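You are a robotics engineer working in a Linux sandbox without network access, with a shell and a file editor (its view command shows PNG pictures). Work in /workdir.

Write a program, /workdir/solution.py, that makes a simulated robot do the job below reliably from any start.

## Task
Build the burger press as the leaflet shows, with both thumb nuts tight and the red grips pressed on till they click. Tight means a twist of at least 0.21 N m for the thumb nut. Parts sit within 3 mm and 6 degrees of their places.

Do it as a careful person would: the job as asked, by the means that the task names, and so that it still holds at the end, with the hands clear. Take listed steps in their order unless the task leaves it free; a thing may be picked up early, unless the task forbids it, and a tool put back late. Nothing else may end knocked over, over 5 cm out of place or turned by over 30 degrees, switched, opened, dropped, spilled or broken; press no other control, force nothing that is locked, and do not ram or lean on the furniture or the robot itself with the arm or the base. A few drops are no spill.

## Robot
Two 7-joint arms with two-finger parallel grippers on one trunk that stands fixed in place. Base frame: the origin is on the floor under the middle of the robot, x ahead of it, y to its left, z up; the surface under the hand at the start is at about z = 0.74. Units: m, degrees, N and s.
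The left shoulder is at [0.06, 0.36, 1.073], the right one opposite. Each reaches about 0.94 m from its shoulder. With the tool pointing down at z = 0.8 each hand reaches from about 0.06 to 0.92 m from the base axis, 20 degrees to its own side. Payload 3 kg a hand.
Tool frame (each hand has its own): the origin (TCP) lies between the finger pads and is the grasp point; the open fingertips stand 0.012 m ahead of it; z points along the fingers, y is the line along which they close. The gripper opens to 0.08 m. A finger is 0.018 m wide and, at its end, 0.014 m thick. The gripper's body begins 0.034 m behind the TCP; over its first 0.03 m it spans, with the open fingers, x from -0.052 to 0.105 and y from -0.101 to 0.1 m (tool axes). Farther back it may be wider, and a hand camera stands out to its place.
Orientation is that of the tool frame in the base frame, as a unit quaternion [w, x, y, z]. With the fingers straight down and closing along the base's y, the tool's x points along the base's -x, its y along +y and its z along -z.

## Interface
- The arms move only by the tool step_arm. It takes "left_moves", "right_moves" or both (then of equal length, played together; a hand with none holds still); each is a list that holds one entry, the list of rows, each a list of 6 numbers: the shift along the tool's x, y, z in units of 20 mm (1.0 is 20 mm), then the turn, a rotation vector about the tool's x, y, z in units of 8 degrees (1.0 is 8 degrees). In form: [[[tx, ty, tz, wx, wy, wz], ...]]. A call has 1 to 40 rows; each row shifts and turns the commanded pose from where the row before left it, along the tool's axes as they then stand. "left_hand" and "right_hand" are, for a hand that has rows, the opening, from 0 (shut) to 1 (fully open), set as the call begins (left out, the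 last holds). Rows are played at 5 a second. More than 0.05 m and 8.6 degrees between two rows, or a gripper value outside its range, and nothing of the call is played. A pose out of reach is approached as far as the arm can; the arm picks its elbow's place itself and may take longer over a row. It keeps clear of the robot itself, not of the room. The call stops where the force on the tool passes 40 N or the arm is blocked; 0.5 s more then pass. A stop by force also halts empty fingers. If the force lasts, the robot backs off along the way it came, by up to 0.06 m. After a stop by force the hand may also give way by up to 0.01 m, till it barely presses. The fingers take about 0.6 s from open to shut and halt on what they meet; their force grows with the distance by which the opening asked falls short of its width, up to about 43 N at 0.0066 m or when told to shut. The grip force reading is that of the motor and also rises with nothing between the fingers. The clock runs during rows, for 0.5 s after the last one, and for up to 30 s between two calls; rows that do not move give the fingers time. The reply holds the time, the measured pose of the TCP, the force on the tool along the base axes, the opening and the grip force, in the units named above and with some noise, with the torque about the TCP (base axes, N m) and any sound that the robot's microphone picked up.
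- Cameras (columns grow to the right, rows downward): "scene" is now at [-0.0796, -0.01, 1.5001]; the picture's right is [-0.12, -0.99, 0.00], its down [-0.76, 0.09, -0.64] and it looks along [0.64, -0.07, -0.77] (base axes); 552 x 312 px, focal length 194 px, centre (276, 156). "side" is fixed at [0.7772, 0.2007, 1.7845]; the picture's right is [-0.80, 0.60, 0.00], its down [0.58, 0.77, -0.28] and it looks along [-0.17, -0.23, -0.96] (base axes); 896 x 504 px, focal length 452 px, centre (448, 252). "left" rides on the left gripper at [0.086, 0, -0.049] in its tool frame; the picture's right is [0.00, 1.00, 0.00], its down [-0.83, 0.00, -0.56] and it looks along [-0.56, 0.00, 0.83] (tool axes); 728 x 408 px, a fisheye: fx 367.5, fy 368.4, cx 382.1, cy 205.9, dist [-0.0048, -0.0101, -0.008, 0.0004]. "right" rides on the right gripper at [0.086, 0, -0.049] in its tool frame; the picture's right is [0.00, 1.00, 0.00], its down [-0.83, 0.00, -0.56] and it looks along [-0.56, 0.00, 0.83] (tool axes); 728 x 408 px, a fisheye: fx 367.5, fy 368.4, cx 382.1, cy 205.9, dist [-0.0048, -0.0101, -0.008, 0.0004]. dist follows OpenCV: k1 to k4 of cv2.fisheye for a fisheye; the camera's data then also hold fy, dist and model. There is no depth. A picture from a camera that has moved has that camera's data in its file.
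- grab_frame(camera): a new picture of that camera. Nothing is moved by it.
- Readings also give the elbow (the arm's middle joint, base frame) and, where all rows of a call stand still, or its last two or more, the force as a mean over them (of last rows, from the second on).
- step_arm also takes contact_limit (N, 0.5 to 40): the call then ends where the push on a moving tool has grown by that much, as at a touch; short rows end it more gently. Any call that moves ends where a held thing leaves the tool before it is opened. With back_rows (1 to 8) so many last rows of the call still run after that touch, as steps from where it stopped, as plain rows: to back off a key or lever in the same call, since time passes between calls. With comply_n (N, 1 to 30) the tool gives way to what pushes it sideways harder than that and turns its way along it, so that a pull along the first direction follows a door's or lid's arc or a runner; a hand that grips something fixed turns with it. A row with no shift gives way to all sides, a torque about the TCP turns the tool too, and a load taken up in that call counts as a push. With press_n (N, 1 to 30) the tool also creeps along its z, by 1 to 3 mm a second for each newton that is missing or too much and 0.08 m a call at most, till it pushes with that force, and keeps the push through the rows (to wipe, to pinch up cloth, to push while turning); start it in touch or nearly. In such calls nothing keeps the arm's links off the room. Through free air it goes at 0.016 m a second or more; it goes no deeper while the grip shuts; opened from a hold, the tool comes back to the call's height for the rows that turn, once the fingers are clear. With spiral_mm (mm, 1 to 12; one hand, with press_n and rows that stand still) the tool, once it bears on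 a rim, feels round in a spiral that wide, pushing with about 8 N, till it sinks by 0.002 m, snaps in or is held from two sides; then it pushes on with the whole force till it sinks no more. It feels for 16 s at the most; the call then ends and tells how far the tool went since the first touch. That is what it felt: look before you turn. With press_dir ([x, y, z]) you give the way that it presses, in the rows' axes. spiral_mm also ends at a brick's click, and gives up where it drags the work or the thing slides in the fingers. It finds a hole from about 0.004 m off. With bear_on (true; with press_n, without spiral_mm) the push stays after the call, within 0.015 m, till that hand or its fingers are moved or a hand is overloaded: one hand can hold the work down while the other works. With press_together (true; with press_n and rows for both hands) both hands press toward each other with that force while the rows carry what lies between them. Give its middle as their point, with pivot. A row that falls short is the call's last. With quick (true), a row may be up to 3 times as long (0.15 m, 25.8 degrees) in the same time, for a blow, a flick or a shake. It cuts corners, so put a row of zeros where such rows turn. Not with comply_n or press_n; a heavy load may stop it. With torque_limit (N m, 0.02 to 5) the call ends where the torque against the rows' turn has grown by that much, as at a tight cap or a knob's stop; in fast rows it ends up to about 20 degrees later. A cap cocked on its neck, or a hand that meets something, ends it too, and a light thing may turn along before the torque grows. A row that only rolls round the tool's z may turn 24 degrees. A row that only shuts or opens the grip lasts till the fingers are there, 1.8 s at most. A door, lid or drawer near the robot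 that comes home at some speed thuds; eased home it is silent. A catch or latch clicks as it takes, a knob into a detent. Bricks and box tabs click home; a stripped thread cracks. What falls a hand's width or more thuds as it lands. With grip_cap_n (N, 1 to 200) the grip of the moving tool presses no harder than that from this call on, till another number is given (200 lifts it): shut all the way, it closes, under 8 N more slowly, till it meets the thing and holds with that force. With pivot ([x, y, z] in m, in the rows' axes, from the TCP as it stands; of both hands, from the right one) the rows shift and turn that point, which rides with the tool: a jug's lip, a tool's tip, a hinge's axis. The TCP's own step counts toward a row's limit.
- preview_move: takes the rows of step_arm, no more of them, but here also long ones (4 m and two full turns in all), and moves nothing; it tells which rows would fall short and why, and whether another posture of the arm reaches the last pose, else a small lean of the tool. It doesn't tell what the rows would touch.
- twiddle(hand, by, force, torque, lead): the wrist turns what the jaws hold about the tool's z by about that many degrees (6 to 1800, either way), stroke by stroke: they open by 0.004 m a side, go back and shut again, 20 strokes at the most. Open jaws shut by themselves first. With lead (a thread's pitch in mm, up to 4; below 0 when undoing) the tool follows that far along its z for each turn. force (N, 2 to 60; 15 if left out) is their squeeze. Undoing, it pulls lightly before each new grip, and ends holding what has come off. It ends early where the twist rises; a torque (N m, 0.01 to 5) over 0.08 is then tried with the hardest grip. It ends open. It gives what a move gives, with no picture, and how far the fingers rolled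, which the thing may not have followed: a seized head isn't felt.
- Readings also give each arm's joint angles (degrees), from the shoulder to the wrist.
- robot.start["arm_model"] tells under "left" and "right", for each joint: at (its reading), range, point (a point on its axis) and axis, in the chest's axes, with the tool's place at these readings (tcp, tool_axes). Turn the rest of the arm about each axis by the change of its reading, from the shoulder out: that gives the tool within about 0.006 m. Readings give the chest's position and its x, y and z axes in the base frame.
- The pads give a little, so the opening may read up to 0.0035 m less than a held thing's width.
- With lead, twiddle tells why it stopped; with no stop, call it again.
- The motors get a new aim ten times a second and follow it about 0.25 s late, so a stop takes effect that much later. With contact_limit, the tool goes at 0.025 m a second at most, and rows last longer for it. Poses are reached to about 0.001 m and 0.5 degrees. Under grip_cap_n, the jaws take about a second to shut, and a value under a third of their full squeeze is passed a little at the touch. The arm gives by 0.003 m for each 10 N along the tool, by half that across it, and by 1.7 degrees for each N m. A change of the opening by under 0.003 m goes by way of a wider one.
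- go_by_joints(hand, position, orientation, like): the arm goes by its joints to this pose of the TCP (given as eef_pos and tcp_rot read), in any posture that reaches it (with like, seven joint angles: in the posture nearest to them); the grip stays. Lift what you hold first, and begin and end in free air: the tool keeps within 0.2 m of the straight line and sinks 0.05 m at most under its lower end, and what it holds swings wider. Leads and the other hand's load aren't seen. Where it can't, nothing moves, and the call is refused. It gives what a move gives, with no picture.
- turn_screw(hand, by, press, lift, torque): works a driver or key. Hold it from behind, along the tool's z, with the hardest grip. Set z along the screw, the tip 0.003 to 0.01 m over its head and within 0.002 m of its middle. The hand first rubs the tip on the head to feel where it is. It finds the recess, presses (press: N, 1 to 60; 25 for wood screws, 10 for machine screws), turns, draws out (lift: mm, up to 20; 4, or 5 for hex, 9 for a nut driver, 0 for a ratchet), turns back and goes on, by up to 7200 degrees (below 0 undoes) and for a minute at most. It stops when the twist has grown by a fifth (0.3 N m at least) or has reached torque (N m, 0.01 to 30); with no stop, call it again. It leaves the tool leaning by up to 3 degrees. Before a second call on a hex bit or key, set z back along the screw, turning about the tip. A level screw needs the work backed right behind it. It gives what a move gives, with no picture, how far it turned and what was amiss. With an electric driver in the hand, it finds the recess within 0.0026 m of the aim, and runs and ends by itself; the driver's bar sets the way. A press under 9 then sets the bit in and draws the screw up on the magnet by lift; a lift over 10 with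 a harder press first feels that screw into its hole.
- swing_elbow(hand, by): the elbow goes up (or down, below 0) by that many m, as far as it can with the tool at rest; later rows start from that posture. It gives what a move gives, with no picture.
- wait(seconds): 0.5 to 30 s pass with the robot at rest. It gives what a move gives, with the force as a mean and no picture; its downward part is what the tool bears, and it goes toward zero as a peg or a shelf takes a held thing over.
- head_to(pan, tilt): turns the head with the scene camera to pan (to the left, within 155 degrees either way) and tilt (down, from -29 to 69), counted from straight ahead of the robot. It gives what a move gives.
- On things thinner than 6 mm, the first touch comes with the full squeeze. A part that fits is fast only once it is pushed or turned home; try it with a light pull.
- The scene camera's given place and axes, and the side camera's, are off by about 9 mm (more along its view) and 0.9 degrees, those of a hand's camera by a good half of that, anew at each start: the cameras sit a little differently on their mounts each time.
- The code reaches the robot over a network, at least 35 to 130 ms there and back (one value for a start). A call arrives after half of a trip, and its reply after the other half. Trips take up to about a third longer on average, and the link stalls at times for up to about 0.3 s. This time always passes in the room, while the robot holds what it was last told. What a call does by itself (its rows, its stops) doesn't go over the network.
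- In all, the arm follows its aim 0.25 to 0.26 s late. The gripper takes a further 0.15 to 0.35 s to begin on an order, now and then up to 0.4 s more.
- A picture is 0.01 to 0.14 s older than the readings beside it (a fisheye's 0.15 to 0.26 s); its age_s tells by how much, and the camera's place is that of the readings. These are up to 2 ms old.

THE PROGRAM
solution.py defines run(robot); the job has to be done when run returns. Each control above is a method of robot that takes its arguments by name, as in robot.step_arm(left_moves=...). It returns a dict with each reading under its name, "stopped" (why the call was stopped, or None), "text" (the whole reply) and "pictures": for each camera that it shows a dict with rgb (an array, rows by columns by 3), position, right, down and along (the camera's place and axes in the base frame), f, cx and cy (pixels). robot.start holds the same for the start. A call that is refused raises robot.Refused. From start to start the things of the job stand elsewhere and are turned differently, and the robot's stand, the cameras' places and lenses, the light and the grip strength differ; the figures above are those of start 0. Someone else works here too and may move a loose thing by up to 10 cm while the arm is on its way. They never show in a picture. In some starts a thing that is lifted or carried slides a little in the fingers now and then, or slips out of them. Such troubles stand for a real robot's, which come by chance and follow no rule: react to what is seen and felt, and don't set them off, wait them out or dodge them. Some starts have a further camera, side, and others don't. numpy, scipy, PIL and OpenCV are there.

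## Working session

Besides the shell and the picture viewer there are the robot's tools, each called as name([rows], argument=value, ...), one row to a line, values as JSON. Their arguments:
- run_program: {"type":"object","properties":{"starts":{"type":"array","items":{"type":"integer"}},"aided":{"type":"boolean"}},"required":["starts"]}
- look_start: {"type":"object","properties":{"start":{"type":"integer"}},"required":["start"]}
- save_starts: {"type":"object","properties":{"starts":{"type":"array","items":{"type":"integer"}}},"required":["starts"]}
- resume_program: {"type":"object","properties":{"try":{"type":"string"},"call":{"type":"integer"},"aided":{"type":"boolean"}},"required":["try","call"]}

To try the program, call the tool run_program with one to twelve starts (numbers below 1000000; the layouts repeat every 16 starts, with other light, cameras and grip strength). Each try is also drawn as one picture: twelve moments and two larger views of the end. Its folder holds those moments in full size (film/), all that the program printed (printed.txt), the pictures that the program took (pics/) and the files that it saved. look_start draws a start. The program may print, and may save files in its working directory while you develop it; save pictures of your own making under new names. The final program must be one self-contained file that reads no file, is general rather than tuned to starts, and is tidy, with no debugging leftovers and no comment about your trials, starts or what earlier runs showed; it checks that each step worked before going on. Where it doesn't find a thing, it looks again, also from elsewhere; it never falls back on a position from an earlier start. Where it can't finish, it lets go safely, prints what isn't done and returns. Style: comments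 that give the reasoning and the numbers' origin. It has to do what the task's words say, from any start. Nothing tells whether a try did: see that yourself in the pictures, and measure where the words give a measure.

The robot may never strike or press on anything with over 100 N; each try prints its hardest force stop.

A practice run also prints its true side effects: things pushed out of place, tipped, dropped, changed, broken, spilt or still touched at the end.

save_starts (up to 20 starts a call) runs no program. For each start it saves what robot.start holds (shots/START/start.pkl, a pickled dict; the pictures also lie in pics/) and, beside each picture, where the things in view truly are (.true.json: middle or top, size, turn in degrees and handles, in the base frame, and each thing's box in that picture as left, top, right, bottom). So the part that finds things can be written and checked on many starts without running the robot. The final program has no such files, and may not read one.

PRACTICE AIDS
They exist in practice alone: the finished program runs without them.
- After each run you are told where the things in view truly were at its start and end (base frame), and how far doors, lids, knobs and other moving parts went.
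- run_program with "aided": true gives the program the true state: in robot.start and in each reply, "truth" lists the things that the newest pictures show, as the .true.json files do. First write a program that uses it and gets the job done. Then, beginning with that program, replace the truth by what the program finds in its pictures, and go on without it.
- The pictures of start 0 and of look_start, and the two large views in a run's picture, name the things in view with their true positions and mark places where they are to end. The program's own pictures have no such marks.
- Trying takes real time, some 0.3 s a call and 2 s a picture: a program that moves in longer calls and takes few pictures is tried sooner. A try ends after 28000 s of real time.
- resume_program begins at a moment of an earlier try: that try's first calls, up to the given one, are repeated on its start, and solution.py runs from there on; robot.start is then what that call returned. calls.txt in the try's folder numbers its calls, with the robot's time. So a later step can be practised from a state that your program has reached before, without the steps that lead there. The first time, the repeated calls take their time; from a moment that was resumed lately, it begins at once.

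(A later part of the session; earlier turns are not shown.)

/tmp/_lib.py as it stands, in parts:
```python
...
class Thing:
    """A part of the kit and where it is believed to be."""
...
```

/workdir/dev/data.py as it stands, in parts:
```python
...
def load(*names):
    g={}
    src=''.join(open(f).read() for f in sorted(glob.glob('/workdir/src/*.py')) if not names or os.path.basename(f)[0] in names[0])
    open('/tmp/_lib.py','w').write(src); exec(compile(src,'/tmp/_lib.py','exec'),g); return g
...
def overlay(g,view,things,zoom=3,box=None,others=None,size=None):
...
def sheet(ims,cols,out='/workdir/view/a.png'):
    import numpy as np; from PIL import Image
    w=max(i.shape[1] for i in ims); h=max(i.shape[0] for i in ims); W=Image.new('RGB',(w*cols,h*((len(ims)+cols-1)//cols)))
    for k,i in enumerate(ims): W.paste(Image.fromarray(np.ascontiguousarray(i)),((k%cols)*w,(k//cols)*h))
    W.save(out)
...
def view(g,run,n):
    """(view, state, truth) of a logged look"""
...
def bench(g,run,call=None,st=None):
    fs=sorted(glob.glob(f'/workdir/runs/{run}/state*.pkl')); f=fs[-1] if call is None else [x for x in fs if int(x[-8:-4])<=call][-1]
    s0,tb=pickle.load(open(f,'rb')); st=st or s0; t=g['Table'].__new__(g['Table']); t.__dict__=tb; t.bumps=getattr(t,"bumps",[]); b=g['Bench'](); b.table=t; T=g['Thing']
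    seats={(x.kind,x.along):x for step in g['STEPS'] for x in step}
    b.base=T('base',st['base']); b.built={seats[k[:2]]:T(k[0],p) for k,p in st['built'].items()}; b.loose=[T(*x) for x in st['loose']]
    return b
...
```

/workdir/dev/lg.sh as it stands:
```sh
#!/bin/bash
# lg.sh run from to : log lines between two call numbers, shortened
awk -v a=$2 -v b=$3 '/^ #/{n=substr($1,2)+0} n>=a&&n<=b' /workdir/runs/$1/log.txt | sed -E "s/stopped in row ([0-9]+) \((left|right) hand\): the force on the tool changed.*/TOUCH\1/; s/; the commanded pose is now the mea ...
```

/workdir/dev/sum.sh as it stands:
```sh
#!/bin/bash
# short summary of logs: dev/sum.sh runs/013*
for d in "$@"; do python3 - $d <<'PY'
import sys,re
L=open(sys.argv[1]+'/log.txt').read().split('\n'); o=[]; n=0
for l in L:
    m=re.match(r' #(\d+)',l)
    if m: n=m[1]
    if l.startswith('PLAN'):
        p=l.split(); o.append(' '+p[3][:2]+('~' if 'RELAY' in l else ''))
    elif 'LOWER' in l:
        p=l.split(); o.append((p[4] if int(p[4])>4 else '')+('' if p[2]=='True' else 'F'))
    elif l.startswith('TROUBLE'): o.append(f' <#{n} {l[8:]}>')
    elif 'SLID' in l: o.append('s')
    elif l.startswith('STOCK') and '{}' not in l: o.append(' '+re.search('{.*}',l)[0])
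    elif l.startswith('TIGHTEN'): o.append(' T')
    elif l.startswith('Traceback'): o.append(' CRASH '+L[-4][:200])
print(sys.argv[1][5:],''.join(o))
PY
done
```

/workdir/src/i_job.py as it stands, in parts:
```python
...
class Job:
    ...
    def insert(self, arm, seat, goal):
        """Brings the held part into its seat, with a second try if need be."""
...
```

run_program(starts=[64,65,66,67,68,69,70,71], aided=true)

```text
start 64: the program ran to its end; ended at 1309 s after 627 calls; force stops 0; side effects: none; picture: runs/021_start64/film.png
truly, at the start (base frame, m): press base middle [0.506, -0.018, 0.813], turned -1.0 degrees; mould disc middle [0.426, 0.113, 0.746], turned -98.0 degrees; mould ring middle [0.532, 0.321, 0.77], turned 55.0 degrees; plunger middle [0.57, -0.239, 0.796], turned -115.0 degrees; mould disc middle [0.626, 0.132, 0.755], turned -7.0 degrees; mould ring middle [0.644, 0.26, 0.77], turned -77.0 degrees; plunger middle [0.503, -0.379, 0.796], turned -135.0 degrees; mould disc middle [0.726, 0.146, 0.755], turned 87.0 degrees; mould ring middle [0.756, 0.245, 0.77], turned -73.0 degrees; plunger middle [0.603, -0.133, 0.796], turned -149.0 degrees; bridge bar middle [0.763, -0.078, 0.756], turned -89.0 degrees; spacer tube middle [0.698, 0.003, 0.785], turned 8.0 degrees; spacer tube middle [0.505, -0.237, 0.785], turned 146.0 degrees; palm grip middle [0.674, -0.459, 0.766], turned 163.0 degrees; palm grip middle [0.749, -0.433, 0.766], turned -2.0 degrees; palm grip middle [0.69, -0.096, 0.766], turned 75.0 degrees
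truly, at the end (base frame, m): press base middle [0.504, -0.018, 0.813], turned -3.0 degrees; mould disc middle [0.583, -0.022, 0.774], turned -177.0 degrees; mould ring middle [0.428, -0.015, 0.784], turned 86.0 degrees; plunger middle [0.504, -0.019, 0.824], turned -101.0 degrees; mould disc middle [0.505, -0.018, 0.772], turned -22.0 degrees; mould ring middle [0.582, -0.022, 0.788], turned -119.0 degrees; plunger middle [0.427, -0.014, 0.822], turned -54.0 degrees; mould disc middle [0.428, -0.014, 0.77], turned 121.0 degrees; mould ring middle [0.505, -0.018, 0.786], turned -83.0 degrees; plunger middle [0.581, -0.022, 0.826], turned -161.0 degrees; bridge bar middle [0.503, -0.019, 0.842], turned 177.0 degrees; spacer tube middle [0.38, -0.012, 0.798], turned 62.0 degrees; spacer tube middle [0.629, -0.024, 0.804], turned 116.0 degrees; palm grip middle [0.503, -0.019, 0.874], turned -22.0 degrees; palm grip middle [0.425, -0.014, 0.872], turned -28.0 degrees; palm grip middle [0.58, -0.022, 0.876], turned 16.0 degrees
The press is built.

start 65: the program ran to its end; ended at 1228 s after 567 calls; force stops 0; side effects: none; picture: runs/021_start65/film.png
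truly, at the start (base frame, m): press base middle [0.588, -0.17, 0.815], turned -90.0 degrees; mould disc middle [0.563, 0.03, 0.755], turned -90.0 degrees; mould ring middle [0.467, 0.063, 0.76], turned 32.0 degrees; plunger middle [0.471, -0.341, 0.787], turned -154.0 degrees; mould disc middle [0.653, 0.033, 0.755], turned -90.0 degrees; mould ring middle [0.625, 0.201, 0.77], turned 118.0 degrees; plunger middle [0.479, -0.483, 0.791], turned -78.0 degrees; mould disc middle [0.515, 0.186, 0.755], turned -162.0 degrees; mould ring middle [0.752, 0.134, 0.77], turned -90.0 degrees; plunger middle [0.644, -0.406, 0.796], turned 159.0 degrees; bridge bar middle [0.768, -0.17, 0.756], turned -89.0 degrees; spacer tube middle [0.78, 0.21, 0.785], turned -162.0 degrees; spacer tube middle [0.725, 0.062, 0.785], turned -170.0 degrees; palm grip middle [0.403, -0.543, 0.757], turned 29.0 degrees; palm grip middle [0.66, -0.563, 0.766], turned 4.0 degrees; palm grip middle [0.768, -0.451, 0.766], turned -173.0 degrees
truly, at the end (base frame, m): press base middle [0.587, -0.17, 0.815], turned -90.0 degrees; mould disc middle [0.587, -0.092, 0.774], turned -80.0 degrees; mould ring middle [0.588, -0.248, 0.789], turned -42.0 degrees; plunger middle [0.587, -0.171, 0.826], turned -140.0 degrees; mould disc middle [0.587, -0.17, 0.774], turned -114.0 degrees; mould ring middle [0.587, -0.091, 0.789], turned 89.0 degrees; plunger middle [0.588, -0.248, 0.826], turned 13.0 degrees; mould disc middle [0.587, -0.248, 0.774], turned -160.0 degrees; mould ring middle [0.587, -0.171, 0.789], turned -147.0 degrees; plunger middle [0.587, -0.091, 0.826], turned -149.0 degrees; bridge bar middle [0.587, -0.17, 0.845], turned -90.0 degrees; spacer tube middle [0.586, -0.045, 0.804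], turned 168.0 degrees; spacer tube middle [0.587, -0.295, 0.804], turned 175.0 degrees; palm grip middle [0.588, -0.248, 0.877], turned 69.0 degrees; palm grip middle [0.587, -0.091, 0.877], turned 113.0 degrees; palm grip middle [0.587, -0.171, 0.877], turned -159.0 degrees
The press is built.

start 66: the program ran to its end; ended at 1516 s after 725 calls; force stops 0; side effects: none; picture: runs/021_start66/film.png
truly, at the start (base frame, m): press base middle [0.638, -0.27, 0.815], turned -90.0 degrees; mould disc middle [0.742, -0.148, 0.755], turned 36.0 degrees; mould ring middle [0.679, -0.048, 0.77], turned -140.0 degrees; plunger middle [0.516, -0.576, 0.787], turned -22.0 degrees; mould disc middle [0.54, 0.008, 0.752], turned 170.0 degrees; mould ring middle [0.701, 0.093, 0.77], turned 71.0 degrees; plunger middle [0.758, -0.586, 0.796], turned -132.0 degrees; mould disc middle [0.805, -0.004, 0.755], turned 93.0 degrees; mould ring middle [0.799, 0.095, 0.77], turned 141.0 degrees; plunger middle [0.675, -0.562, 0.796], turned 160.0 degrees; bridge bar middle [0.818, -0.27, 0.756], turned -89.0 degrees; spacer tube middle [0.729, -0.32, 0.785], turned -131.0 degrees; spacer tube middle [0.512, -0.166, 0.749], turned -91.0 degrees; palm grip middle [0.771, -0.667, 0.766], turned -136.0 degrees; palm grip middle [0.846, -0.568, 0.766], turned -138.0 degrees; palm grip middle [0.517, -0.44, 0.756], turned 74.0 degrees
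truly, at the end (base frame, m): press base middle [0.637, -0.27, 0.815], turned -90.0 degrees; mould disc middle [0.637, -0.27, 0.774], turned 26.0 degrees; mould ring middle [0.638, -0.348, 0.789], turned 166.0 degrees; plunger middle [0.637, -0.269, 0.826], turned 46.0 degrees; mould disc middle [0.637, -0.348, 0.774], turned 176.0 degrees; mould ring middle [0.636, -0.269, 0.789], turned 78.0 degrees; plunger middle [0.637, -0.348, 0.826], turned -100.0 degrees; mould disc middle [0.637, -0.191, 0.774], turned 137.0 degrees; mould ring middle [0.638, -0.191, 0.789], turned 132.0 degrees; plunger middle [0.638, -0.19, 0.826], turned -152.0 degrees; bridge bar middle [0.638, -0.269, 0.845], turned -90.0 degrees; spacer tube middle [0.637, -0.395, 0.804], turned -169.0 degrees; spacer tube middle [0.637, -0.145, 0.804], turned -140.0 degrees; palm grip middle [0.637, -0.269, 0.877], turned -75.0 degrees; palm grip middle [0.638, -0.19, 0.877], turned -67.0 degrees; palm grip middle [0.637, -0.348, 0.877], turned 106.0 degrees
Looking the table over again: the disc slipped.
Looking the table over again: the ring slipped.
Looking the table over again: the fingers missed the grip.
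The press is built.

start 67: the program ran to its end; ended at 1333 s after 671 calls; force stops 0; side effects: none; picture: runs/021_start67/film.png
truly, at the start (base frame, m): press base middle [0.528, -0.214, 0.812], turned 113.0 degrees; mould disc middle [0.594, 0.035, 0.755], turned 25.0 degrees; mould ring middle [0.539, 0.148, 0.767], turned -116.0 degrees; plunger middle [0.562, -0.554, 0.796], turned -21.0 degrees; mould disc middle [0.71, 0.007, 0.755], turned 11.0 degrees; mould ring middle [0.67, 0.162, 0.77], turned 47.0 degrees; plunger middle [0.652, -0.544, 0.796], turned -76.0 degrees; mould disc middle [0.795, 0.037, 0.755], turned -90.0 degrees; mould ring middle [0.794, 0.173, 0.77], turned -85.0 degrees; plunger middle [0.737, -0.07, 0.796], turned -3.0 degrees; bridge bar middle [0.758, -0.293, 0.756], turned -104.0 degrees; spacer tube middle [0.723, -0.123, 0.785], turned 81.0 degrees; spacer tube middle [0.887, -0.237, 0.775], turned -160.0 degrees; palm grip middle [0.452, -0.42, 0.757], turned 76.0 degrees; palm grip middle [0.726, -0.555, 0.766], turned -115.0 degrees; palm grip middle [0.632, -0.411, 0.766], turned 135.0 degrees
truly, at the end (base frame, m): press base middle [0.526, -0.215, 0.811], turned 113.0 degrees; mould disc middle [0.498, -0.143, 0.768], turned 4.0 degrees; mould ring middle [0.557, -0.286, 0.786], turned -94.0 degrees; plunger middle [0.555, -0.286, 0.824], turned 37.0 degrees; mould disc middle [0.558, -0.286, 0.772], turned 24.0 degrees; mould ring middle [0.497, -0.143, 0.783], turned 31.0 degrees; plunger middle [0.495, -0.144, 0.82], turned -6.0 degrees; mould disc middle [0.528, -0.215, 0.77], turned -176.0 degrees; mould ring middle [0.527, -0.215, 0.784], turned -147.0 degrees; plunger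 middle [0.525, -0.215, 0.822], turned 21.0 degrees; bridge bar middle [0.524, -0.215, 0.84], turned -68.0 degrees; spacer tube middle [0.478, -0.099, 0.796], turned 78.0 degrees; spacer tube middle [0.574, -0.33, 0.802], turned -84.0 degrees; palm grip middle [0.492, -0.143, 0.87], turned 96.0 degrees; palm grip middle [0.522, -0.215, 0.872], turned 42.0 degrees; palm grip middle [0.552, -0.286, 0.874], turned 120.0 degrees
Looking the table over again: the plunger slipped.
Looking the table over again: the plunger slipped.
The press is built.

start 68: the program ran to its end; ended at 1327 s after 605 calls; force stops 0; side effects: none; picture: runs/021_start68/film.png
truly, at the start (base frame, m): press base middle [0.514, -0.176, 0.811], turned 149.0 degrees; mould disc middle [0.585, 0.023, 0.755], turned -149.0 degrees; mould ring middle [0.608, 0.114, 0.77], turned 29.0 degrees; plunger middle [0.847, -0.491, 0.796], turned -96.0 degrees; mould disc middle [0.701, 0.051, 0.755], turned 170.0 degrees; mould ring middle [0.71, 0.137, 0.77], turned -90.0 degrees; plunger middle [0.677, -0.398, 0.796], turned -123.0 degrees; mould disc middle [0.803, 0.204, 0.755], turned -118.0 degrees; mould ring middle [0.793, 0.106, 0.77], turned -4.0 degrees; plunger middle [0.828, -0.396, 0.796], turned -40.0 degrees; bridge bar middle [0.818, -0.17, 0.756], turned -89.0 degrees; spacer tube middle [0.626, 0.28, 0.749], turned 7.0 degrees; spacer tube middle [0.709, -0.136, 0.785], turned -47.0 degrees; palm grip middle [0.602, -0.564, 0.766], turned 125.0 degrees; palm grip middle [0.709, -0.538, 0.766], turned 159.0 degrees; palm grip middle [0.624, -0.503, 0.766], turned -69.0 degrees
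truly, at the end (base frame, m): press base middle [0.514, -0.176, 0.811], turned 149.0 degrees; mould disc middle [0.583, -0.217, 0.773], turned -124.0 degrees; mould ring middle [0.583, -0.216, 0.788], turned 20.0 degrees; plunger middle [0.581, -0.216, 0.825], turned 5.0 degrees; mould disc middle [0.516, -0.176, 0.77], turned -165.0 degrees; mould ring middle [0.449, -0.137, 0.782], turned -86.0 degrees; plunger middle [0.514, -0.177, 0.822], turned -117.0 degrees; mould disc middle [0.449, -0.137, 0.767], turned -79.0 degrees; mould ring middle [0.515, -0.176, 0.785], turned -31.0 degrees; plunger middle [0.447, -0.136, 0.819], turned 23.0 degrees; bridge bar middle [0.513, -0.176, 0.841], turned -31.0 degrees; spacer tube middle [0.407, -0.113, 0.795], turned 34.0 degrees; spacer tube middle [0.622, -0.24, 0.805], turned -27.0 degrees; palm grip middle [0.512, -0.176, 0.873], turned -178.0 degrees; palm grip middle [0.579, -0.215, 0.876], turned 89.0 degrees; palm grip middle [0.445, -0.136, 0.87], turned -7.0 degrees
Looking the table over again: the nut slipped.
The press is built.

start 69: the program ran to its end; ended at 1467 s after 657 calls; force stops 0; side effects: none; picture: runs/021_start69/film.png
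truly, at the start (base frame, m): press base middle [0.588, -0.17, 0.815], turned -90.0 degrees; mould disc middle [0.414, -0.014, 0.746], turned -177.0 degrees; mould ring middle [0.575, 0.195, 0.77], turned 146.0 degrees; plunger middle [0.479, -0.398, 0.791], turned -67.0 degrees; mould disc middle [0.623, 0.036, 0.755], turned -171.0 degrees; mould ring middle [0.662, 0.195, 0.77], turned -96.0 degrees; plunger middle [0.766, -0.482, 0.796], turned -50.0 degrees; mould disc middle [0.724, 0.048, 0.755], turned 102.0 degrees; mould ring middle [0.77, 0.182, 0.77], turned -41.0 degrees; plunger middle [0.774, -0.356, 0.796], turned -178.0 degrees; bridge bar middle [0.768, -0.17, 0.756], turned -89.0 degrees; spacer tube middle [0.489, 0.008, 0.775], turned 55.0 degrees; spacer tube middle [0.7, -0.285, 0.785], turned -120.0 degrees; palm grip middle [0.618, -0.511, 0.766], turned -22.0 degrees; palm grip middle [0.668, -0.45, 0.766], turned 125.0 degrees; palm grip middle [0.755, -0.56, 0.766], turned -169.0 degrees
truly, at the end (base frame, m): press base middle [0.586, -0.17, 0.815], turned -90.0 degrees; mould disc middle [0.586, -0.247, 0.774], turned -122.0 degrees; mould ring middle [0.587, -0.247, 0.789], turned 56.0 degrees; plunger middle [0.587, -0.248, 0.826], turned 13.0 degrees; mould disc middle [0.586, -0.17, 0.774], turned 145.0 degrees; mould ring middle [0.587, -0.092, 0.789], turned -138.0 degrees; plunger middle [0.587, -0.092, 0.826], turned 2.0 degrees; mould disc middle [0.586, -0.092, 0.774], turned 119.0 degrees; mould ring middle [0.586, -0.17, 0.789], turned -106.0 degrees; plunger middle [0.587, -0.17, 0.826], turned -151.0 degrees; bridge bar middle [0.587, -0.17, 0.845], turned -90.0 degrees; spacer tube middle [0.586, -0.045, 0.804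], turned 31.0 degrees; spacer tube middle [0.586, -0.295, 0.804], turned -126.0 degrees; palm grip middle [0.587, -0.248, 0.877], turned -5.0 degrees; palm grip middle [0.587, -0.17, 0.877], turned 155.0 degrees; palm grip middle [0.587, -0.092, 0.877], turned -9.0 degrees
Looking the table over again: the tube isn't where it was.
Looking the table over again: the nut isn't where it was.
Looking the table over again: the nut can't be got at.
The press is built.

start 70: the program ran to its end; ended at 1303 s after 626 calls; force stops 0; side effects: none; picture: runs/021_start70/film.png
truly, at the start (base frame, m): press base middle [0.588, -0.22, 0.815], turned -90.0 degrees; mould disc middle [0.67, 0.15, 0.755], turned -150.0 degrees; mould ring middle [0.477, -0.159, 0.765], turned -30.0 degrees; plunger middle [0.693, -0.602, 0.796], turned -74.0 degrees; mould disc middle [0.427, -0.246, 0.746], turned 92.0 degrees; mould ring middle [0.579, 0.169, 0.77], turned -54.0 degrees; plunger middle [0.518, -0.595, 0.796], turned 24.0 degrees; mould disc middle [0.484, 0.01, 0.751], turned 68.0 degrees; mould ring middle [0.77, 0.095, 0.77], turned 115.0 degrees; plunger middle [0.823, -0.482, 0.792], turned -71.0 degrees; bridge bar middle [0.768, -0.22, 0.756], turned -89.0 degrees; spacer tube middle [0.767, -0.038, 0.785], turned -150.0 degrees; spacer tube middle [0.594, 0.085, 0.785], turned 104.0 degrees; palm grip middle [0.475, -0.397, 0.756], turned -137.0 degrees; palm grip middle [0.486, -0.518, 0.756], turned -130.0 degrees; palm grip middle [0.581, -0.487, 0.766], turned -47.0 degrees
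truly, at the end (base frame, m): press base middle [0.587, -0.221, 0.815], turned -90.0 degrees; mould disc middle [0.587, -0.143, 0.774], turned -134.0 degrees; mould ring middle [0.587, -0.3, 0.789], turned -16.0 degrees; plunger middle [0.586, -0.222, 0.826], turned -34.0 degrees; mould disc middle [0.587, -0.299, 0.774], turned 115.0 degrees; mould ring middle [0.587, -0.222, 0.789], turned -80.0 degrees; plunger middle [0.587, -0.3, 0.826], turned 103.0 degrees; mould disc middle [0.587, -0.221, 0.774], turned 44.0 degrees; mould ring middle [0.587, -0.143, 0.789], turned 118.0 degrees; plunger middle [0.587, -0.142, 0.826], turned -11.0 degrees; bridge bar middle [0.587, -0.221, 0.845], turned -90.0 degrees; spacer tube middle [0.587, -0.096, 0.804], turned -160.0 degrees; spacer tube middle [0.587, -0.346, 0.804], turned 63.0 degrees; palm grip middle [0.586, -0.222, 0.877], turned -79.0 degrees; palm grip middle [0.587, -0.3, 0.877], turned -59.0 degrees; palm grip middle [0.587, -0.142, 0.877], turned -9.0 degrees
Looking the table over again: the disc isn't where it was.
Looking the table over again: the plunger slipped.
The press is built.

start 71: the program ran to its end; ended at 421 s after 247 calls; force stops 0; side effects: none; picture: runs/021_start71/film.png
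truly, at the start (base frame, m): press base middle [0.638, -0.12, 0.815], turned -90.0 degrees; mould disc middle [0.492, -0.039, 0.746], turned -91.0 degrees; mould ring middle [0.61, 0.245, 0.77], turned 25.0 degrees; plunger middle [0.575, -0.351, 0.796], turned 14.0 degrees; mould disc middle [0.703, 0.083, 0.755], turned -90.0 degrees; mould ring middle [0.714, 0.207, 0.77], turned -175.0 degrees; plunger middle [0.691, -0.354, 0.796], turned 27.0 degrees; mould disc middle [0.793, 0.086, 0.755], turned -90.0 degrees; mould ring middle [0.812, 0.247, 0.77], turned -176.0 degrees; plunger middle [0.876, -0.319, 0.792], turned -98.0 degrees; bridge bar middle [0.818, -0.12, 0.756], turned -89.0 degrees; spacer tube middle [0.867, -0.25, 0.775], turned 160.0 degrees; spacer tube middle [0.517, -0.196, 0.775], turned 98.0 degrees; palm grip middle [0.636, -0.452, 0.766], turned 44.0 degrees; palm grip middle [0.738, -0.486, 0.766], turned -176.0 degrees; palm grip middle [0.557, -0.482, 0.766], turned -94.0 degrees
truly, at the end (base frame, m): press base middle [0.638, -0.12, 0.815], turned -90.0 degrees; mould disc middle [0.638, -0.198, 0.774], turned -122.0 degrees; mould ring middle [0.61, 0.245, 0.77], turned 25.0 degrees; plunger middle [0.575, -0.351, 0.796], turned 14.0 degrees; mould disc middle [0.731, 0.137, 0.755], turned -91.0 degrees; mould ring middle [0.714, 0.207, 0.77], turned -175.0 degrees; plunger middle [0.691, -0.354, 0.796], turned 27.0 degrees; mould disc middle [0.793, 0.086, 0.755], turned -90.0 degrees; mould ring middle [0.812, 0.247, 0.77], turned -176.0 degrees; plunger middle [0.876, -0.319, 0.792], turned -98.0 degrees; bridge bar middle [0.818, -0.12, 0.756], turned -89.0 degrees; spacer tube middle [0.867, -0.25, 0.775], turned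 160.0 degrees; spacer tube middle [0.517, -0.196, 0.775], turned 98.0 degrees; palm grip middle [0.636, -0.452, 0.766], turned 44.0 degrees; palm grip middle [0.738, -0.486, 0.766], turned -176.0 degrees; palm grip middle [0.557, -0.482, 0.766], turned -94.0 degrees
Looking the table over again: the disc isn't where it was.
Looking the table over again: the disc isn't where it was.
Looking the table over again: the disc isn't where it was.
Looking the table over again: the disc isn't where it was.
Looking the table over again: the disc isn't where it was.
Looking the table over again: the disc isn't where it was.
Looking the table over again: the disc isn't where it was.
dev stop
```

```bash
cd /workdir; dev/sum.sh runs/021*; grep -E "PLAN|LOOSE|STOCK|TROUBLE" runs/021_start71/log.txt | cut -c1-230 | sed -n '1,22p'
```

```text
021_start64  di di di ri ri ri pl pl pl tu tu ba~ ba7 nu7Fs5 nu~ nu T T gr grs7 gr T
021_start65  di5 di di5 ri ri ri pl pl pl tu7 tu6 ba nu nu T T grs grs gr
021_start66  di di <#59 the disc slipped> di di ri ri <#177 the ring slipped> ri ri pl pl pl tu tu~ tu ba7 nu nu~ nu T T grs grs gr <#649 the fingers missed the grip> gr~ gr
021_start67  di di di ri ri ri pl <#201 the plunger slipped> pl <#236 the plunger slipped> pl pl pl tu tu ba9 nus7 nu T T grs5 grs6 grs T
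021_start68  di di di ri ri ri pl pl pl tu tu~ tu ba nu nu <#412 the nut slipped> nu T T grs grs grs6
021_start69  di di di5 ri ri ri pl pl pl tu tu <#308 the tube isn't where it was> tu ba9 nu <#402 the nut isn't where it was> nu5 nu <#455 the nut can't be got at> nu5 T T gr gr gr
021_start70  di di <#51 the disc isn't where it was> di5 di ri ri ri pl pl <#255 the plunger slipped> pl pl tu5 tu ba7 nu nu T T gr5 grs grs
021_start71  di di <#53 the disc isn't where it was> di <#85 the disc isn't where it was> di <#117 the disc isn't where it was> di <#149 the disc isn't where it was> di <#181 the disc isn't where it was> di <#213 the disc isn't where it was> di <#245 the disc isn't where it was>
STOCK v14 missing {} 23s ba64,-12 ba82,-12 di79,9 di70,8 di49,-4 gr74,-49 gr64,-45 gr56,-48 pl58,-35 pl69,-35 pl88,-32/17 tu87,-25 tu52,-20 nu76,2 nu84,-47 ri61,25 ri71,21 ri81,25
STOCK v14 missing {} 8s ba64,-12 ba82,-12 di79,9 di70,8 di49,-4 gr74,-49 gr64,-45 gr56,-48 pl58,-35 pl69,-35 pl88,-32/17 tu87,-25 tu52,-20 nu76,2 nu84,-47 ri61,25 ri71,21 ri81,25
PLAN call 22 disc [49.2, -3.8, 74.5] -0.078 right cost 3.6 22.1s tilt 0 pitch -0 at [0.0, 0.0, 13.7] open 0.072 drag 0.000 goal [63.8, -19.8, 76.9]
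  LOOSE v15 disc moved [-0.5, -0.2, -0.0] cred 0.68 ERR [-0.0, 0.4, -0.9] tilt 0.0/0
  LOOSE v16 disc moved [-0.0, -0.1, -0.0] cred 0.61 ERR [-0.0, 0.3, -0.9] tilt 0.0/0
PLAN call 50 disc [70.3, 8.3, 75.5] 0.078 left cost 3.8 3.2s tilt 0 pitch -0 at [0.0, 0.0, 13.7] open 0.072 drag 0.000 goal [63.8, -4.1, 76.9]
TROUBLE the disc isn't where it was
  LOOSE v21 disc moved [0.8, 8.5, -0.0] cred 0.00 ERR [-27.3, -45.0, 0.1] tilt 0.0/0
STOCK v35 missing {} 4s ba64,-12 ba82,-12 di79,9 gr74,-49 gr64,-45 gr56,-48 pl58,-35 pl69,-35 pl88,-32/16 tu87,-25 tu52,-20 nu76,2 nu84,-47 ri61,25 ri71,21 ri81,25 di73,14
PLAN call 80 disc [73.1, 13.7, 75.5] 0.078 left cost 3.8 2.7s tilt 0 pitch -0 at [0.0, 0.0, 13.7] open 0.072 drag 0.000 goal [63.8, -4.2, 76.9]
  LOOSE v36 disc moved [0.4, 0.5, -0.0] cred 0.80 ERR [-0.1, 0.4, 0.1] tilt 0.0/0
TROUBLE the disc isn't where it was
  LOOSE v37 disc moved [-0.0, 0.0, -0.0] cred 0.00 ERR [-0.1, 0.4, 0.1] tilt 0.0/0
STOCK v51 missing {} 7s ba64,-12 ba82,-12 di79,9 gr74,-49 gr64,-45 gr56,-48 pl58,-35 pl69,-35 pl88,-32/17 tu87,-25 tu52,-20 nu76,2 nu84,-47 ri61,25 ri71,21 ri81,25 di73,14
PLAN call 112 disc [73.1, 13.7, 75.5] 0.078 left cost 3.8 3.0s tilt 0 pitch -0 at [0.0, 0.0, 13.7] open 0.072 drag 0.000 goal [63.8, -4.2, 76.9]
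  LOOSE v52 disc moved [0.6, 0.2, -0.0] cred 0.80 ERR [0.2, 0.2, 0.1] tilt 0.0/0
TROUBLE the disc isn't where it was
  LOOSE v53 disc moved [0.0, -0.0, -0.0] cred 0.00 ERR [0.2, 0.2, 0.1] tilt 0.0/0
STOCK v67 missing {} 6s ba64,-12 ba82,-12 di79,9 gr74,-49 gr64,-45 gr56,-48 pl58,-35 pl69,-35 pl88,-32/17 tu87,-25 tu52,-20 nu76,2 nu84,-47 ri61,25 ri71,21 ri81,25 di73,14
PLAN call 144 disc [73.1, 13.7, 75.5] 0.078 left cost 3.8 2.6s tilt 0 pitch -0 at [0.0, 0.0, 13.7] open 0.072 drag 0.000 goal [63.8, -4.2, 76.9]
  LOOSE v68 disc moved [0.3, 0.2, -0.0] cred 0.80 ERR [-0.1, 0.1, 0.1] tilt 0.0/0
TROUBLE the disc isn't where it was
```

```bash
cd /workdir/dev; cat > /tmp/v.py <<'E'
import sys; sys.path.insert(0,'/workdir/dev')
from data import *
g=load(); globals().update(g)
ims=[]
for a in sys.argv[1:]:
    run,n=a.split(':'); v,st,tr=view(g,'0*_start'+run if '_' not in run else run,int(n)); b=bench(g,glob.glob('/workdir/runs/'+('0*_start'+run if '_' not in run else run))[0].split('/')[-1],9999,st)
    ims.append(overlay(g,v,b.things,0.8,(60,0,620,408)))
sheet(ims,3)
E
cp /tmp/v.py v.py; python3 v.py 71:36 71:37; grep -E "PLAN|LOOSE|STOCK|TROUBLE|SEATED|LOWER|HOLD" ../runs/021_start69/log.txt | awk '/PLAN call 39|PLAN call 4/{p=1} p' | cut -c1-200 | head -32
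```

```text
PLAN call 397 nut [47.8, -19.5, 74.9] 0.125 right cost 2.1 5.6s tilt 8 pitch 8 at [0.0, 0.0, 16.0] open 0.051 drag 0.000 goal [58.7, -4.5, 85.9]
  LOOSE v103 nut moved [0.0, -0.0, 0.0] cred 0.55 
TROUBLE the nut isn't where it was
  LOOSE v104 nut moved [0.3, -0.2, 0.0] cred 0.32 
STOCK v118 missing {} 7s ba59,-17 gr62,-51 gr67,-45 gr76,-56 nu68,-22 nu79,60/90
PLAN call 429 nut [68.2, -22.3, 75.9] -0.125 right cost 2.7 4.0s tilt 8 pitch -8 at [0.0, 0.0, 16.0] open 0.051 drag 0.000 goal [58.9, -29.4, 85.9]
  LOOSE v119 nut moved [-0.2, -0.7, -0.0] cred 0.63 
  LOOSE v120 nut moved [-0.3, 0.2, 0.0] cred 0.63 
  HOLD v121 nut  foot by [-1.6, 0.3, 0.0] [0.0, 0.0, -0.0] agr 0.73 
  LOWER nut True calls 5 off [0.5, 0.4, -0.8]
  SEATED v124 nut -0.125 True [-0.3, 0.3, 7.1] agr 0.50 
PLAN call 457 nut [78.5, 60.2, 75.1] 0.125 None cost inf 26.5s 
TROUBLE the nut can't be got at
STOCK v138 missing {} 8s ba59,-17 gr62,-51 gr67,-45 gr75,-56 nu48,-20
PLAN call 481 nut [47.8, -19.5, 74.9] 0.125 right cost 2.1 1.2s tilt 8 pitch 8 at [0.0, 0.0, 16.0] open 0.051 drag 0.000 goal [58.8, -4.5, 85.9]
  LOOSE v139 nut moved [0.1, 0.1, 0.0] cred 0.59 
  LOOSE v140 nut moved [0.2, -0.2, 0.0] cred 0.40 
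  HOLD v141 nut  foot by [-0.8, 0.4, -0.0] [-0.0, -0.0, -0.0] agr 0.51 
  LOWER nut True calls 5 off [-0.7, 1.0, -0.9]
  SEATED v144 nut 0.125 True [-0.1, 0.1, 7.0] agr 0.51 
  SEATED v148 nut -0.125 True [0.1, 0.5, -0.5] agr 0.51 
  SEATED v152 nut 0.125 True [0.5, 0.3, -0.1] agr 0.46 
PLAN call 576 grip [61.8, -51.0, 76.6] -0.078 right cost 2.0 4.0s tilt 0 pitch -0 at [0.0, 0.0, 25.0] open 0.056 drag 0.000 goal [58.6, -24.8, 86.1]
  LOOSE v153 grip moved [-0.4, -0.4, -0.0] cred 0.64 ERR [-0.4, 0.3, -0.0] tilt 0.0/0
  LOOSE v154 grip moved [0.1, 0.2, 0.0] cred 0.61 ERR [-0.3, 0.4, -0.0] tilt 0.0/0
  HOLD v155 grip  foot by [-0.4, 0.1, -0.0] [0.0, 0.0, -0.0] agr 0.48 ERR [0.0, 0.6, 0.2] tilt 0.3/0
  LOWER grip True calls 4 off [0.9, -0.9, -0.2]
  SEATED v158 grip -0.078 True [-0.8, -0.3, 0.5] agr 0.56 ERR [-0.4, 0.0, 0.5] tilt 0.4/0
PLAN call 602 grip [66.8, -44.9, 76.6] 0.0 right cost 2.1 3.0s tilt 0 pitch -0 at [0.0, 0.0, 25.0] open 0.056 drag 0.000 goal [58.6, -16.9, 86.1]
  LOOSE v159 grip moved [-0.4, -0.3, -0.0] cred 0.66 ERR [-0.2, 0.4, -0.0] tilt 0.0/0
  LOOSE v160 grip moved [0.1, 0.1, 0.0] cred 0.62 ERR [-0.2, 0.5, -0.0] tilt 0.0/0
  HOLD v161 grip  foot by [-0.9, 0.1, -0.0] [-0.0, 0.0, 0.0] agr 0.47 ERR [0.1, 1.0, -0.7] tilt 0.1/0
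```

View /workdir/view/a.png

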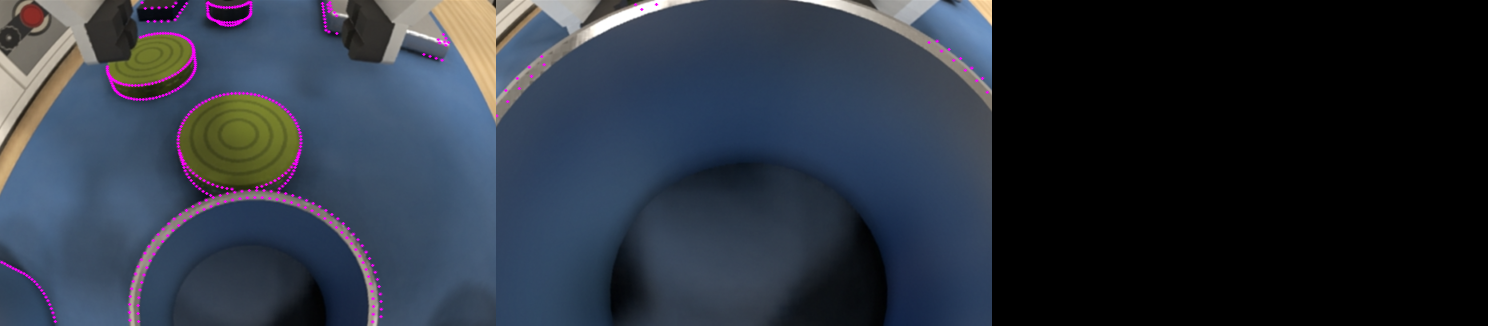

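```bash
cd /workdir; grep -h "HOLD.*SLID" runs/021*/log.txt | cut -c1-150; echo; grep -h "LOOSE" runs/021*/log.txt runs/014*/log.txt | awk '{for(i=1;i<=NF;i++) if($i=="cred" && $(i+1)<0.45) print}' | grep -v "cred 0.00 ERR \[.\{1,2\}\..," | cut -c1-120 | head -30
```

```text
  HOLD v93 nut SLID foot by [1.3, 0.0, -1.4] [-0.0, -2.0, -0.0] agr 0.54 
  HOLD v123 grip SLID foot by [1.2, 0.4, -2.3] [-0.1, -4.0, -0.0] agr 0.60 ERR [-1.2, -1.1, 2.2] tilt 5.5/2
  HOLD v109 grip SLID foot by [0.7, 0.3, -2.0] [-0.0, -3.1, -0.0] agr 0.58 ERR [-0.4, -1.7, 2.4] tilt 2.9/1
  HOLD v115 grip SLID foot by [2.2, 0.2, -1.9] [0.0, 4.2, -0.0] agr 0.74 ERR [-0.6, -0.8, 0.8] tilt 3.9/0
  HOLD v149 grip SLID foot by [1.7, 0.4, -2.2] [-0.1, -2.0, 0.0] agr 0.60 ERR [-1.2, -1.4, 2.6] tilt 2.2/0
  HOLD v155 grip SLID foot by [2.5, 0.4, -2.5] [0.0, 2.6, -0.0] agr 0.70 ERR [-0.8, -0.0, 1.3] tilt 2.7/0
  HOLD v121 nut SLID foot by [-0.5, 0.3, 3.5] [-0.0, -1.0, 0.0] agr 0.74 
  HOLD v141 grip SLID foot by [1.4, 0.3, -1.9] [0.0, 1.8, -0.0] agr 0.62 ERR [-1.2, -1.2, 1.9] tilt 3.6/3
  HOLD v147 grip SLID foot by [1.2, 0.4, -1.9] [-0.0, 1.6, -0.0] agr 0.60 ERR [-0.6, -0.6, 1.4] tilt 3.3/4
  HOLD v153 grip SLID foot by [-4.7, 0.0, 9.3] [0.0, -14.8, 0.1] agr 0.61 ERR [1.3, -1.8, 1.1] tilt 11.7/5
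  HOLD v129 grip SLID foot by [1.6, 0.2, -1.9] [0.0, -1.2, 0.0] agr 0.64 ERR [0.2, -1.5, 2.7] tilt 2.3/3
  HOLD v135 grip SLID foot by [1.3, 0.4, -2.1] [0.0, -2.4, 0.0] agr 0.66 ERR [-1.2, -1.6, 1.9] tilt 3.9/3
  HOLD v141 grip SLID foot by [1.9, 0.3, -2.2] [-0.0, -1.3, -0.0] agr 0.60 ERR [-1.4, -0.4, 2.1] tilt 4.0/3
  HOLD v146 grip SLID foot by [2.0, 0.2, -2.6] [-0.0, -2.5, -0.0] agr 0.63 ERR [-0.3, -1.4, 3.0] tilt 2.5/0
  HOLD v152 grip SLID foot by [1.7, 0.2, -2.5] [0.0, -2.3, 0.0] agr 0.63 ERR [-0.8, -1.5, 2.8] tilt 2.6/0

  LOOSE v88 nut moved [0.1, -0.2, -0.0] cred 0.42 
  LOOSE v176 grip moved [-0.0, 0.1, 0.1] cred 0.42 ERR [-0.4, 0.9, 0.4] tilt 76.3/77
  LOOSE v107 tube moved [0.3, -0.0, 0.0] cred 0.41 ERR [0.5, 0.2, -0.0] tilt 0.0/0
  LOOSE v120 nut moved [0.4, -0.1, 0.0] cred 0.35 
  LOOSE v75 tube moved [2.2, -2.2, 0.0] cred 0.34 ERR [2.4, -1.5, -0.0] tilt 0.0/0
  LOOSE v76 tube moved [1.1, -0.5, 0.0] cred 0.30 ERR [3.5, -2.0, -0.0] tilt 0.0/0
  LOOSE v92 tube moved [-0.1, 0.0, -0.0] cred 0.41 ERR [-0.3, 0.3, -0.0] tilt 0.0/0
  LOOSE v104 nut moved [0.3, -0.2, 0.0] cred 0.32 
  LOOSE v140 nut moved [0.2, -0.2, 0.0] cred 0.40 
  LOOSE v21 disc moved [0.8, 8.5, -0.0] cred 0.00 ERR [-27.3, -45.0, 0.1] tilt 0.0/0
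  LOOSE v252 nut moved [0.1, 0.1, 0.1] cred 0.41 
  LOOSE v53 ring moved [0.6, 1.1, -0.0] cred 0.44 ERR [-0.1, 1.2, -0.0] tilt 0.0/0
  LOOSE v60 ring moved [0.0, 0.2, -0.0] cred 0.44 ERR [0.2, -0.1, -0.0] tilt 0.0/0
  LOOSE v100 nut moved [-0.1, -0.0, 0.1] cred 0.44 
  LOOSE v142 tube moved [-2.1, 2.3, -0.0] cred 0.14 ERR [-351.8, 238.0, -49.0] tilt 85.5/0
  LOOSE v255 tube moved [0.1, -0.1, -0.0] cred 0.20 ERR [-73.5, 198.9, -54.1] tilt 79.1/0
```

```bash
cd /workdir; n=$(grep "PLAN.*nut" runs/021_start64/log.txt | head -1 | awk '{print $3}'); dev/lg.sh 021_start64 $n $((n+40)) 200 | grep -vE "^ #[0-9]+ [lr] [0-9]+ \[" | head -40
```

```text
 #373 r 9 right_hand .64 [.6145 -.3141 .9094] F [.3 .3 .1] w .0508 
 #374 r 19 cl 6 [.6152 -.3137 .8158] F [.2 -1.3 .1] w .0508  M [.6 .1 -.2] [.1 .3 -.0]
 LOOSE v90 nut moved [-.4 .5 .0] cred .65 
 #377 r 10 cl 6 [.6146 -.3122 .7663] F [-.1 .6 -.1] w .0508  M [.4 1.1 .3] [-.1 -.1 -.1]
 LOOSE v91 nut moved [-.0 -.2 .0] cred .66 
 #380 r 1 cl 6 [.6143 -.3146 .7666] F [-.7 -.5 -.1] w .0508  M [.2 -1.1 .6] [-.1 -.1 .0]
 #381 r 2 right_hand .0 [.6143 -.3146 .7662] F [.0 -.1 -.4] w .0313 
 HOLD v92 nut foot by [-2.8 .3 -.0] [-.0 -.0 .0] agr .56 
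 PRESS v92 True moved [-.9 -.1 -.0] [.0 -.0 .1] agr .63 ERR [-.3 .3 -.8] tilt 1.4/1
 AIM off seat [.0 .0 .0]
 #386 r 3 cl 6 [.3811 -.0199 .9041] F [.0 .6 -.4] w .0313  M [.0 -.9 .7] [-.2 -.1 -.2]
 #387 r 2 cl 6 [.3807 -.0188 .8982] F [-.8 .5 -.6] w .0313  M [-.5 .2 -.2] [.2 .1 .3]
 #388 r 1 cl 6 [.381 -.019 .8946] F [-.4 -.7 .3] w .0313  M [-.3 -.0 .2] [-.1 -.3 -.1]
 #389 r 10 cl 6 [.3819 -.0188 .8871] F [-.1 .5 .6] w .0313 stopped in row 5 (right hand) TOUCH M [.2 .2 20.7] [.0 .0 .0]
 #390 r 7 cl 6 [.3815 -.019 .887] F [-.6 .5 1.5] w .0313 stopped in row 3 (right hand) TOUCH M [-.9 -.2 20.6] [.0 .0 .0]
 #391 r 2 press_n 10 spiral_mm 4 [.3818 -.0182 .8866] F [.8 -3.4 7.6] w .0313 the right tool went since the first touch [-.0005 .0005 -.0004]
 #392 r 7 cl 6 [.3818 -.018 .8867] F [.3 -.7 1.7] w .0313 stopped in row 2 (right hand) TOUCH M [-.5 .2 20.3] [.0 -.0 -.1]
 LOWER nut False calls 7 off [-.1 1.0 17.3]
 #393 r 5 cl 9 [.3801 -.0174 .9106] F [.7 -.3 -1.7] w .0313  M [-1.1 .6 -.8] [.0 -.0 -.0]
 HOLD v93 nut SLID foot by [1.3 .0 -1.4] [-.0 -2.0 -.0] agr .54 
 PRESS v93 True moved [-.2 -.1 -.0] [-.0 .0 -.1] agr .62 ERR [.4 .2 -.8] tilt 1.4/1
 AIM off seat [.0 .0 .0]
 #399 r 3 cl 6 [.3796 -.0172 .9015] F [-.5 .2 -.3] w .0313  M [-.1 .1 -.5] [-.3 -.0 -.2]
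 #400 r 1 cl 6 [.3795 -.0173 .8969] F [-.2 -1.5 -.2] w .0313  M [-.3 .1 -.1] [-.2 .1 .2]
 #401 r 1 cl 6 [.3807 -.0177 .8932] F [-.4 -.2 .3] w .0313  M [.8 -.3 .2] [.3 -.0 -.0]
 #402 r 10 cl 6 [.3797 -.0174 .8885] F [-.7 1.0 .5] w .0313 stopped in row 4 (right hand) TOUCH M [-1.7 .3 23.5] [-.2 -.1 -.1]
 #403 r 8 cl 6 [.3797 -.0169 .8675] F [-3.0 .6 2.9] w .0313 stopped in row 8 (right hand) TOUCH M [-.6 .5 2.5] [-.1 .0 -.0]
 LOWER nut True calls 5 off [-.8 .5 -.5]
 #404 r 2 right_hand .5 [.3797 -.0169 .8675] F [-.9 .7 .2] w .0405 
 BASE v96 True moved [.4 -.4 1.0] [.2 -.4 -.2] agr .63 ERR [.3 -.4 .2] tilt 1.8/1
 SEATED v96 nut -.125 True [.2 -.5 8.0] agr .58 
PLAN call 413 nut [47.4 -15.7 75.5] RELAY left cost 15.2 4.1s tilt 27 pitch 64 at [8.1 .0 22.9] open .051 drag .000 goal [53.4 -19.9 75.0]
```

```bash
cd /workdir/dev; for k in nut grip disc ring plunger tube bar; do grep -h "HOLD v[0-9]* $k  foot" ../runs/021*/log.txt ../runs/014*/log.txt | sed -E 's/.*foot by \[([^,]*),.*/\1/' | tr '\n' ' ' | sed "s/^/$k: /" | cut -c1-250; echo; done; cat > u21.py <<'E'
from data import *
import re
g=load(); globals().update(g)
ims=[]
for a in sys.argv[1:]:
    s,n=a.split(':'); run=glob.glob(f'/workdir/runs/0*_start{s}')[0].split('/')[-1]
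    v,st,tr=view(g,run,int(n)); x=st['arms'][v.hand]; t=Thing(x[2],v.tool@np.linalg.inv(x[3]))
    ims.append(overlay(g,v,[t],size=360))
sheet(ims,4)
E
python3 u21.py 64:92 69:121 69:141 68:129 64:123 65:115 70:146 69:155
```

```text
nut: -2.8 -0.7 -0.8 0.7 -0.7 -0.5 -0.6 -0.1 -0.7 -0.8 -0.7 -1.6 -0.8 -1.4 -0.6 -1.0 -0.8 -0.3 -0.4 -1.4 -0.3 -0.8 -0.9 -1.5 -0.4 -2.1 -0.8 -0.8 -0.6 -0.4 

grip: -1.1 -0.7 0.1 0.6 0.3 -0.4 -0.9 -0.9 1.2 -0.5 0.2 -0.3 -0.4 -0.0 

disc: -1.5 0.1 -0.9 -0.4 -0.8 -0.5 -0.6 0.3 -1.2 -0.4 -1.0 0.1 -0.7 -1.5 -0.4 -0.6 -1.1 -0.8 -0.6 0.9 0.2 -0.3 -0.9 -0.9 -0.8 -0.6 -1.0 -1.1 -0.4 -1.2 -0.5 -1.2 -0.2 -0.3 -0.6 0.1 -0.5 -0.9 -1.4 -0.6 -0.7 -0.4 -0.3 -0.6 -0.3 -0.0 

ring: -0.4 -1.0 0.0 -0.3 -0.6 -0.2 -0.5 0.1 0.1 -0.5 0.2 -0.5 -0.0 -0.2 -0.1 -1.0 -0.2 0.1 -0.1 0.1 -0.2 -0.3 -0.6 -0.2 -0.5 -0.4 -0.4 0.1 -0.3 -0.6 -0.6 0.1 -0.4 -1.4 -0.4 -1.0 -0.0 -1.5 -0.6 -1.0 -0.5 -0.6 -1.2 

plunger: -0.5 -0.5 -1.1 -0.5 -0.1 -0.6 -0.1 -0.3 -0.4 -0.4 0.3 -0.6 -0.3 -0.2 -0.3 -0.3 -0.4 -0.3 -0.1 -0.4 -0.7 -0.3 -0.5 0.0 -0.5 -0.3 -0.1 -0.5 -0.2 -0.5 -0.5 0.1 -1.0 0.0 -0.4 -0.5 -0.7 -0.8 -0.8 0.3 -0.3 0.2 -0.7 -0.2 -0.6 0.0 

tube: 0.0 -0.2 0.4 0.7 -0.1 -0.2 -0.8 -0.3 -0.2 -0.0 0.6 -0.9 -0.2 0.2 0.5 -0.7 -0.3 -0.4 -0.7 -0.4 -0.2 -0.7 -0.1 -0.3 -0.1 0.0 -0.3 -1.1 -0.2 0.3 

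bar: 0.1 -1.5 -0.9 -0.0 -0.6 -0.5 -0.6 -0.4 -0.2 0.0 -0.3 -0.8 0.9 -0.0 
```

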